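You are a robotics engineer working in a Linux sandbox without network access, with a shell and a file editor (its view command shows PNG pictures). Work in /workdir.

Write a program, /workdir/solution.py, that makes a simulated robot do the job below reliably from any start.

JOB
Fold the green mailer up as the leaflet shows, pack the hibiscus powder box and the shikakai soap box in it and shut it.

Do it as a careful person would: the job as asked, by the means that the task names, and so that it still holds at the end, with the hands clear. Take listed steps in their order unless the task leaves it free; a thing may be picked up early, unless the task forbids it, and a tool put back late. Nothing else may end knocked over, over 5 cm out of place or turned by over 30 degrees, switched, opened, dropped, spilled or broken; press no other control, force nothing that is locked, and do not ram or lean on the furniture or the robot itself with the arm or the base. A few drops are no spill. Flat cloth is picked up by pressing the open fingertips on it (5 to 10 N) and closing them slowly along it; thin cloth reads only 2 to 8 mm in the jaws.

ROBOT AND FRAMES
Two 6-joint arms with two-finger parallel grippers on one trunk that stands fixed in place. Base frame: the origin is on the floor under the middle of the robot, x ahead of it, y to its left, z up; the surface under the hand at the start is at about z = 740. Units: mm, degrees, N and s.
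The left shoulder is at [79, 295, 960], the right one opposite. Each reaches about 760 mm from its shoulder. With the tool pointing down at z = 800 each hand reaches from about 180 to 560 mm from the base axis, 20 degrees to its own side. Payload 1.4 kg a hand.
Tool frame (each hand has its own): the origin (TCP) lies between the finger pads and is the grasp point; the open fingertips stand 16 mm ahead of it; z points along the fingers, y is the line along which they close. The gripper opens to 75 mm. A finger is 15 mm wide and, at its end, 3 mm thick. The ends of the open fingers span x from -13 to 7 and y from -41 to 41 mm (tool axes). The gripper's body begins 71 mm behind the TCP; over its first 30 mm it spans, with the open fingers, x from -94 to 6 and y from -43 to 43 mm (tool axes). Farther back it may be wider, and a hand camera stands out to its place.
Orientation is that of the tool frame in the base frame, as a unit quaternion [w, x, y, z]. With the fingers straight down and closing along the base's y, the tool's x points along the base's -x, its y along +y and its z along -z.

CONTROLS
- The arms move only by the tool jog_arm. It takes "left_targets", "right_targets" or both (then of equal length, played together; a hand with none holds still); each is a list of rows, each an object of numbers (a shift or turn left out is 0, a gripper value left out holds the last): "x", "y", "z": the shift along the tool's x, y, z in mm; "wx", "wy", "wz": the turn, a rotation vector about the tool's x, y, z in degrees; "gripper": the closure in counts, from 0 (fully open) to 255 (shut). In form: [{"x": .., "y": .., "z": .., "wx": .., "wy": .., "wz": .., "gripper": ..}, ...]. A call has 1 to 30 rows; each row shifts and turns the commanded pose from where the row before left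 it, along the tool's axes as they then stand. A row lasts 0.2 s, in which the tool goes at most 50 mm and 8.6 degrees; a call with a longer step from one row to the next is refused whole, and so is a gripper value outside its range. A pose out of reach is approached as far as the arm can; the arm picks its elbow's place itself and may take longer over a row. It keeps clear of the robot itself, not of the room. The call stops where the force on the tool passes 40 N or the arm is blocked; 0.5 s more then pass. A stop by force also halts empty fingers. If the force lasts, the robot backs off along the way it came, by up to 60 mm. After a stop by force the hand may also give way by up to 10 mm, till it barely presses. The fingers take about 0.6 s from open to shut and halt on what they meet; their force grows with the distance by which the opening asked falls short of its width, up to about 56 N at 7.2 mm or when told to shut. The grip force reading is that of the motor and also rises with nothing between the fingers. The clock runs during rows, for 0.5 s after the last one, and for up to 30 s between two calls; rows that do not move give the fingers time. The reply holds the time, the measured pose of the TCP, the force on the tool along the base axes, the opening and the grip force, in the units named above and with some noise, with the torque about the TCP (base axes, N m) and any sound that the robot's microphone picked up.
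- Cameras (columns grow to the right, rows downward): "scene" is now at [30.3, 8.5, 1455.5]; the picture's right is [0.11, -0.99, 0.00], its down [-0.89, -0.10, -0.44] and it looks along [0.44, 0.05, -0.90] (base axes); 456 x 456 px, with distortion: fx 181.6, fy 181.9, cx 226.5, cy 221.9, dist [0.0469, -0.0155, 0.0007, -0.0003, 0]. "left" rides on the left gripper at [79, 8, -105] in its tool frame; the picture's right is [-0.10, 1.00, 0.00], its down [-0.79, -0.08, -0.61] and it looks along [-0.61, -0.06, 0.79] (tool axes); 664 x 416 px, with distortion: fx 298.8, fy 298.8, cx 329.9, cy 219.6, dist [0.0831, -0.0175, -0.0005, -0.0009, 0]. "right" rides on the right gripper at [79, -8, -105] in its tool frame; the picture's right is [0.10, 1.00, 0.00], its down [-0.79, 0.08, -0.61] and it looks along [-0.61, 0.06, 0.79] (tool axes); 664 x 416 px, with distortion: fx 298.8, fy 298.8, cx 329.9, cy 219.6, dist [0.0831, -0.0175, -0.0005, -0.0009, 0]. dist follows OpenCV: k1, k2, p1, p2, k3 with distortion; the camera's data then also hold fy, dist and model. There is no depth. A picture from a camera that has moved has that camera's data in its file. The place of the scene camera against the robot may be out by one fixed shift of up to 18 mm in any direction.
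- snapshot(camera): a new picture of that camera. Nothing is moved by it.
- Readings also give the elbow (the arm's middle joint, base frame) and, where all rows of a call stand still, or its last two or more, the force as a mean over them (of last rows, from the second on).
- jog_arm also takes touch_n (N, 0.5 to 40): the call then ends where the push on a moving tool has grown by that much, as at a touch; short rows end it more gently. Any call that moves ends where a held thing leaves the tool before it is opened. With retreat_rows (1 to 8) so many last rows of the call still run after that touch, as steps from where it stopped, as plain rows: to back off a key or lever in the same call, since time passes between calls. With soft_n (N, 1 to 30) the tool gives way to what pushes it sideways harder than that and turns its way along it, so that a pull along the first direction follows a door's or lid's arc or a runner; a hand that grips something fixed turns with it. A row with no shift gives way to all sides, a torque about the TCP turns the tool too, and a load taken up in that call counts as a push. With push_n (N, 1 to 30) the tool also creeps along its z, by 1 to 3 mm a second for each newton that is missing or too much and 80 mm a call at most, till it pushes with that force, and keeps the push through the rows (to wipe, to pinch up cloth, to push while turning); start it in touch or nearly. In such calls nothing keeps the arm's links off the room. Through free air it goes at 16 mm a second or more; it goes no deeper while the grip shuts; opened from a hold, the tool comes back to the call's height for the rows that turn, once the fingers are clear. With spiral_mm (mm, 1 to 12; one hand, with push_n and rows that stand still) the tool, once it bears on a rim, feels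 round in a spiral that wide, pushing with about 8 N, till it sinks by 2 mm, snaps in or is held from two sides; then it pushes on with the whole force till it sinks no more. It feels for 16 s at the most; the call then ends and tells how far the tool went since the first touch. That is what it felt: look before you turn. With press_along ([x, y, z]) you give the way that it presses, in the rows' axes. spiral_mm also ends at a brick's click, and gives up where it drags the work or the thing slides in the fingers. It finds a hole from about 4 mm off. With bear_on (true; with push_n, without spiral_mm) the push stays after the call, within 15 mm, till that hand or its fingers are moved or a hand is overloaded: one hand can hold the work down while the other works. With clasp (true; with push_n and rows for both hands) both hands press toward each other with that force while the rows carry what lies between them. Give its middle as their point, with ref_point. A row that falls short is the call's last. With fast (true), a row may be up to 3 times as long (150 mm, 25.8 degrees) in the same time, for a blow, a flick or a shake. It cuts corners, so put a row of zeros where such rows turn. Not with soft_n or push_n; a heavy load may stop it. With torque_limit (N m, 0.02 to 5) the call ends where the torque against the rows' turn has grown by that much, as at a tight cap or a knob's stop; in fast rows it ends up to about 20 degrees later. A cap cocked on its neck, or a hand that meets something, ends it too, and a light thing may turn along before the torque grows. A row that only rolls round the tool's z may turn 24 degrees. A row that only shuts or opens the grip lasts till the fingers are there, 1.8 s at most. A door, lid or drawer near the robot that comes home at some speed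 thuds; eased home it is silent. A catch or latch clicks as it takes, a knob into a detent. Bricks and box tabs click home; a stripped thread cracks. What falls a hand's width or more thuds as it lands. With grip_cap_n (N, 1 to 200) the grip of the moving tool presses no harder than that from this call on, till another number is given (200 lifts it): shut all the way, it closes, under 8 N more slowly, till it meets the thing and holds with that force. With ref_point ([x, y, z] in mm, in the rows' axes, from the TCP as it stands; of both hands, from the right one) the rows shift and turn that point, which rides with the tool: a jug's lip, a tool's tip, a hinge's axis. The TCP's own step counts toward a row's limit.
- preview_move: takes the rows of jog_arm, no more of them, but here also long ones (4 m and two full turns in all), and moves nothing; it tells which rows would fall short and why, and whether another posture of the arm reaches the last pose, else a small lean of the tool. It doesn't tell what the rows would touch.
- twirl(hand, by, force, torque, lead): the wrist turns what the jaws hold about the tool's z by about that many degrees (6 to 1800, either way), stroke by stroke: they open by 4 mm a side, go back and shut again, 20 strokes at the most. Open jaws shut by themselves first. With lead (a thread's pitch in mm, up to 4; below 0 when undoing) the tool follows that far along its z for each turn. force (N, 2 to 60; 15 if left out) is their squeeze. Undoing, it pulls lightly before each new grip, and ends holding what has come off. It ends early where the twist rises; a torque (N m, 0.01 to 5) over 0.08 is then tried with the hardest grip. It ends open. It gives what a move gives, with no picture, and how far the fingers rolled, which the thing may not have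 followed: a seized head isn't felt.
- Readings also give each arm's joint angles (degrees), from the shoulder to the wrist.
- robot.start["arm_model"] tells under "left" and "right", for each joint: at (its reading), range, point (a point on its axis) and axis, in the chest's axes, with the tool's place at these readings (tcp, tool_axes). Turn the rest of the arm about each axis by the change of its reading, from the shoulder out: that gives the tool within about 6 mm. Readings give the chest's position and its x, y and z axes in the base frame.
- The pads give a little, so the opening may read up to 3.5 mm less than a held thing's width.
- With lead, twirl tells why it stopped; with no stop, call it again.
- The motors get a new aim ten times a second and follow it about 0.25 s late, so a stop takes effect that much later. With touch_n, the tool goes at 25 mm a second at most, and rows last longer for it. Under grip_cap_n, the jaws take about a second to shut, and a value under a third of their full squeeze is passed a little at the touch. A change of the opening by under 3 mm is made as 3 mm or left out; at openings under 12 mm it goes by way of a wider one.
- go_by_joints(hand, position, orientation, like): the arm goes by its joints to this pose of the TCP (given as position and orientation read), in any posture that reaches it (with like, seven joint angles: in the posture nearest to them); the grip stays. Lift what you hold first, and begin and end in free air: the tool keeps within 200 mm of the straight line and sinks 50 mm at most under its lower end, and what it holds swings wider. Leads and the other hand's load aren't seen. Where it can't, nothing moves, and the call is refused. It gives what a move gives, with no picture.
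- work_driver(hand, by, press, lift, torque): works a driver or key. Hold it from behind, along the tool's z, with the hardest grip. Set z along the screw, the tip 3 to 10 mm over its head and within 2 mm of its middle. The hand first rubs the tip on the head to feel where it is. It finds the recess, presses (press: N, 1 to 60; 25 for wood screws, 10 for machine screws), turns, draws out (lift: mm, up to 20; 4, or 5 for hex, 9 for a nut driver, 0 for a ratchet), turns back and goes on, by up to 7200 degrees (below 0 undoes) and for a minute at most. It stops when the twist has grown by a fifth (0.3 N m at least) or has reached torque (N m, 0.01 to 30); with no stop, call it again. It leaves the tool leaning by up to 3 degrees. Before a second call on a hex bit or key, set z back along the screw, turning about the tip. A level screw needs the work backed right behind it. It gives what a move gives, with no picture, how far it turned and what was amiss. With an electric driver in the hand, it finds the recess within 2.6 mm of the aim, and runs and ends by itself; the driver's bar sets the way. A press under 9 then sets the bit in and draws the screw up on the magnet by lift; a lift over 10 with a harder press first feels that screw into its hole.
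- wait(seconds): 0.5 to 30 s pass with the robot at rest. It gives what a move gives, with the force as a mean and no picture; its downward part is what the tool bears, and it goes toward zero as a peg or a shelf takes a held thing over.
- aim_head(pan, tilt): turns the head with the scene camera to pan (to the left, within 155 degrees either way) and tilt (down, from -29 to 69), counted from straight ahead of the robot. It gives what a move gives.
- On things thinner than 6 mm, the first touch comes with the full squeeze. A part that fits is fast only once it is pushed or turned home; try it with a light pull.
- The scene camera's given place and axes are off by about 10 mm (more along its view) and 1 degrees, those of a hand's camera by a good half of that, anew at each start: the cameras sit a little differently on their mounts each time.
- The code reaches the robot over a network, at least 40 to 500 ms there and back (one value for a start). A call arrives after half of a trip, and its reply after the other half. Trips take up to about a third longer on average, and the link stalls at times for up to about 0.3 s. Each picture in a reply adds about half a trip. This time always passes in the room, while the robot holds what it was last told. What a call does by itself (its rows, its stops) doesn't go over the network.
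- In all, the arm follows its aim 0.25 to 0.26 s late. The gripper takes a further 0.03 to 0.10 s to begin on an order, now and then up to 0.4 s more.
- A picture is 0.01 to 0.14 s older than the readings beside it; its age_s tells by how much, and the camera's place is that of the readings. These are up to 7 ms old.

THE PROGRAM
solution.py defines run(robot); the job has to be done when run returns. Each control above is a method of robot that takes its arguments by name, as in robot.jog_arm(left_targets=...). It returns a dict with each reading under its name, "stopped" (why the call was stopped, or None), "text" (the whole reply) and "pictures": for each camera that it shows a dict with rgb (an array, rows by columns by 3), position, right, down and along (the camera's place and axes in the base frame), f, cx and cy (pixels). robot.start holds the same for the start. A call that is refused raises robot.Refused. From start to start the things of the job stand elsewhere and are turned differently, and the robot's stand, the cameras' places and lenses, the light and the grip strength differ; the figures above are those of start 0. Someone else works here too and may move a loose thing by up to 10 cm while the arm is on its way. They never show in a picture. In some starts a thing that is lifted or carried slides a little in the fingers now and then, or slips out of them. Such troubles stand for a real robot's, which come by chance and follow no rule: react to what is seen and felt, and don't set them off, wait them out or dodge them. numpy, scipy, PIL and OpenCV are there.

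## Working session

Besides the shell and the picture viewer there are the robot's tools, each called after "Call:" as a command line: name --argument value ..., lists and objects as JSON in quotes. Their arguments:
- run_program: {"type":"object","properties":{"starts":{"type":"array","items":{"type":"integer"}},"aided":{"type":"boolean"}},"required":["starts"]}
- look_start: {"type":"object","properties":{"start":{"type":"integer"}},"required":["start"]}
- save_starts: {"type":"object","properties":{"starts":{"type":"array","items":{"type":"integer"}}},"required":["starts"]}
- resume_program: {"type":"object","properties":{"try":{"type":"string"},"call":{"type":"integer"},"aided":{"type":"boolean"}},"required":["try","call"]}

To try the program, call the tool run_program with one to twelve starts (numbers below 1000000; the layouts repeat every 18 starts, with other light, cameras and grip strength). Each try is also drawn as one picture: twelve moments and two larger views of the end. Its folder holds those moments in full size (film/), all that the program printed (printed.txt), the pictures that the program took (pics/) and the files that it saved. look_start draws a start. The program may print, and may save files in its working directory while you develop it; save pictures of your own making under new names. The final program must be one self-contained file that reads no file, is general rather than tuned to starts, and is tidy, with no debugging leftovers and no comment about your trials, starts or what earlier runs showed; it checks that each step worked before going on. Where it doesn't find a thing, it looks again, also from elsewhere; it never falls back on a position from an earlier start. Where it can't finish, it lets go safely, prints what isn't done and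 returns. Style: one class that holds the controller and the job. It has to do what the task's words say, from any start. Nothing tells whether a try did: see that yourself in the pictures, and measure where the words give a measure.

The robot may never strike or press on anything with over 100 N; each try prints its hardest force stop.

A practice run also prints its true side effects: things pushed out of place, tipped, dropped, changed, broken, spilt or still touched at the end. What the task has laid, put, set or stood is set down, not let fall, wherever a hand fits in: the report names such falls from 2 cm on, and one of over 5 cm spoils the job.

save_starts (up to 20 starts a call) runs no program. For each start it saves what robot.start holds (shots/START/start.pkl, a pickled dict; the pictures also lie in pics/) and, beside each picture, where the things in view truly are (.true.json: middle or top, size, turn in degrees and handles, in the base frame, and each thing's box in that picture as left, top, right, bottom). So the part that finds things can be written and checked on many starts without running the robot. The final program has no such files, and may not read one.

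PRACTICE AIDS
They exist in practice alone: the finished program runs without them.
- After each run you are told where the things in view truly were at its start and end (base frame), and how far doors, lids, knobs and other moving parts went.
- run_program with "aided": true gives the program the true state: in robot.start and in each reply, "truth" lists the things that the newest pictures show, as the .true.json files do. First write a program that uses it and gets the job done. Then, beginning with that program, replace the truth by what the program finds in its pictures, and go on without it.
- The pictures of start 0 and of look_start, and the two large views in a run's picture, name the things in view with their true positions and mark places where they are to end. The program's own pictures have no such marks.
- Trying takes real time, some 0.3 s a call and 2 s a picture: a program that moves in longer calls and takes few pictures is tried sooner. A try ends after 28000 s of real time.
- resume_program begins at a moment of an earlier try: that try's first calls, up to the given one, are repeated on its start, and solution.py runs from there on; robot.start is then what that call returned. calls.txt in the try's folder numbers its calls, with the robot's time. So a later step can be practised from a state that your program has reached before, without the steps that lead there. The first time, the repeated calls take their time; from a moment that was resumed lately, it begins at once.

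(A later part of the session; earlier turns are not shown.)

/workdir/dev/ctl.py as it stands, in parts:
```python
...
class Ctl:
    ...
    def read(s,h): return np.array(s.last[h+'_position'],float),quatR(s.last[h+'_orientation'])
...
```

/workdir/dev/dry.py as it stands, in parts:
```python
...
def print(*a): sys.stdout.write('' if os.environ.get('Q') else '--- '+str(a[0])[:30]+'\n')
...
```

```bash
cd /workdir && grep -n -i -E "open\(|truth|pickle|imwrite|imread|np\.load|np\.save|debug|trial|todo|layout|earlier run|aided" solution.py; echo "--- imports/classes"; grep -n -E "^(import|from|class|def run)" solution.py; echo "--- prints"; grep -n "print(" solution.py; python3 -c "import ast;ast.parse(open('solution.py').read());print('parses')"; sed -n 1,30p solution.py; echo ...; tail -90 solution.py
```

```text
--- imports/classes
6:import re
7:from collections import namedtuple
8:from contextlib import suppress
9:from functools import partial
10:from itertools import islice, product
12:import cv2
13:import numpy as np
14:from scipy.ndimage import distance_transform_edt, grey_erosion, map_coordinates, uniform_filter
15:from scipy.optimize import least_squares
16:from scipy.sparse.csgraph import dijkstra
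17:from scipy.spatial.distance import cdist
18:from scipy.spatial.transform import Rotation
836:class Setback(Exception):
917:class MailerJob:
2557:def run(robot):
--- prints
2552:            print(f'Not finished ({trouble}):', '; '.join(stage.title for stage in left))
parses
"""Fold the green mailer as its leaflet shows, pack the two boxes in it and shut it.

Units are mm, degrees, N and s. The mailer's frame has its origin on the table under the middle
of the base panel, y toward the lid and z up. A pose of the mailer is (x, y, yaw) in the base frame.
"""
import re
from collections import namedtuple
from contextlib import suppress
from functools import partial
from itertools import islice, product

import cv2
import numpy as np
from scipy.ndimage import distance_transform_edt, grey_erosion, map_coordinates, uniform_filter
from scipy.optimize import least_squares
from scipy.sparse.csgraph import dijkstra
from scipy.spatial.distance import cdist
from scipy.spatial.transform import Rotation

X, Y, Z = np.eye(3)
TABLE = 740.0


# ---------------------------------------------------------------------------------- geometry

def unit(v):
    v = np.asarray(v, float)
    return v / (np.linalg.norm(v, axis=-1, keepdims=True) + 1e-12)


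...
        if start < TUCKED:
            self.lower_lid()
        else:
            self.approach(helper, on_lid(start, 60), on_lid(start, 14))
        self.move(helper, *[on_lid(angle, 0, force) for angle, force in ((75, 4), (83, 5)) if angle > start],
                  on_lid(90, 0, 6), step=4)
        self.move(helper, *[in_place(-3, 12)] * 2, step=4)
        self.holding.add(helper)
        self.rest(self.worker)
        self.dwell(30)
        self.move(helper, in_place(0, 3), in_place(4), in_place(14), step=2)
        self.lift_off(helper, 60)
        self.expect({'lid': 91, 'tuck': 89})

    # ------------------------------------------------------------------------------- the job

    def stages(self, swing_flip):
        def folded(least, *names):
            return lambda: all(self.angles[name] >= least for name in names)

        def ears(side):
            return 'back ear' + side, 'front ear' + side

        sides, walls = (('right', 'R', 1), ('left', 'L', -1)), ('front', 'back', 'lid')
        wing = 'wingR' if swing_flip > 0 else 'wingL'
        return [
            Stage('the front wall is not up', folded(74, 'front'), ('front', 'front earR', 'front earL'),
                  [Variant(flip, hand, self.raise_front) for flip, hand in product((1, -1), SIDE)]),
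            Stage('the lid is not lifted', folded(6, wing), (wing,),
                  [Variant(swing_flip, hand, self.lift_wing) for hand in SIDE]),
            Stage('the back wall is not up', folded(74, 'back'), (*walls, *ears('R'), *ears('L'), 'wingR', 'wingL'),
                  self.swings(swing_flip)),
            *[Stage(f'the {word} ears are not in', folded(EAR_IN, *ears(side)), (*walls, *ears('R'), *ears('L')),
                    [sided(self.fold_ears, flip)]) for word, side, flip in sides],
            *[Stage(f'the {word} side is not locked', partial(self.locked, side),
                    (*walls, *ears(side), 'outer' + side, 'top' + side, 'inner' + side),
                    [sided(self.fold_side, flip)]) for word, side, flip in sides],
            *[Stage(f'the {name} is not packed', partial(self.is_packed, name), ('lid',),
                    [Variant(1, hand, partial(self.pack, name, slot), name) for hand in SIDE])
              for name, slot in zip(BOXES, (30, -32))],
            *[Stage(f'the {word} wing is not in', folded(83, 'wing' + side), ('lid', 'wing' + side),
                    [sided(self.fold_wing, flip)]) for word, side, flip in sides],
            Stage('the lid is not shut', folded(86, 'lid'), ('lid', 'tuck'),
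                  [sided(self.shut, flip) for flip in (1, -1)])]

    def attempt(self, stage):
        """Tries a stage till a look shows it done."""
        trouble, self.moving, self.failed_at = 'it did not hold', stage.folds, []
        for attempt in range(ATTEMPTS + 1):
            try:
                if attempt:
                    self.look()
                if stage.done():
                    return
                if attempt:
                    self.failed_at.append(self.pose)
                if attempt < ATTEMPTS:
                    self.flip, self.worker, action, _ = self.prepare(stage)
                    self.rest(*SIDE)
                    action()
            except Setback as setback:
                trouble = str(setback)
                self.recover()
        raise Setback(trouble)

    def begin(self):
        """Gets to know the place, and gives the stages as they suit it."""
        self.survey()
        self.calibrate()
        stages = self.stages(min((1, -1), key=self.swing_cost))
        self.foresee(stages)
        return stages

    def do(self):
        """Goes through the stages; whatever stops it, the hands let go and what is left is told."""
        left = self.stages(1)
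        try:
            left = self.begin()
            while left:
                self.later_zones.pop(left[0].title, None)
                self.attempt(left[0])
                left.pop(0)
        except Exception as trouble:
            print(f'Not finished ({trouble}):', '; '.join(stage.title for stage in left))
        if self.room is not None:
            self.recover()


def run(robot):
    MailerJob(robot).do()
```

```bash
cd /workdir && for d in runs/113_start*; do echo "$d: printed=$(wc -c < $d/printed.txt) calls=$(wc -l < $d/calls.txt) $(cmp -s solution.py $d/solution.py && echo same)"; done; ls runs/113_start1033; sed -n 1,8p runs/113_start1033/calls.txt | cut -c1-200
```

```text
runs/113_start1026: printed=0 calls=824 same
runs/113_start1027: printed=0 calls=856 same
runs/113_start1028: printed=0 calls=849 same
runs/113_start1029: printed=0 calls=933 same
runs/113_start1030: printed=0 calls=962 same
runs/113_start1031: printed=0 calls=1229 same
runs/113_start1032: printed=0 calls=927 same
runs/113_start1033: printed=0 calls=1098 same
runs/113_start1034: printed=0 calls=936 same
runs/113_start1035: printed=0 calls=859 same
runs/113_start1036: printed=0 calls=833 same
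runs/113_start1037: printed=0 calls=853 same
calls.txt
film
film.png
pics
printed.txt
solution.py
1 3.9 s jog_arm
2 7.9 s jog_arm
3 9.2 s aim_head
4 9.5 s snapshot
5 12.6 s snapshot
6 16.8 s jog_arm
7 17.1 s snapshot
8 19.1 s jog_arm
```

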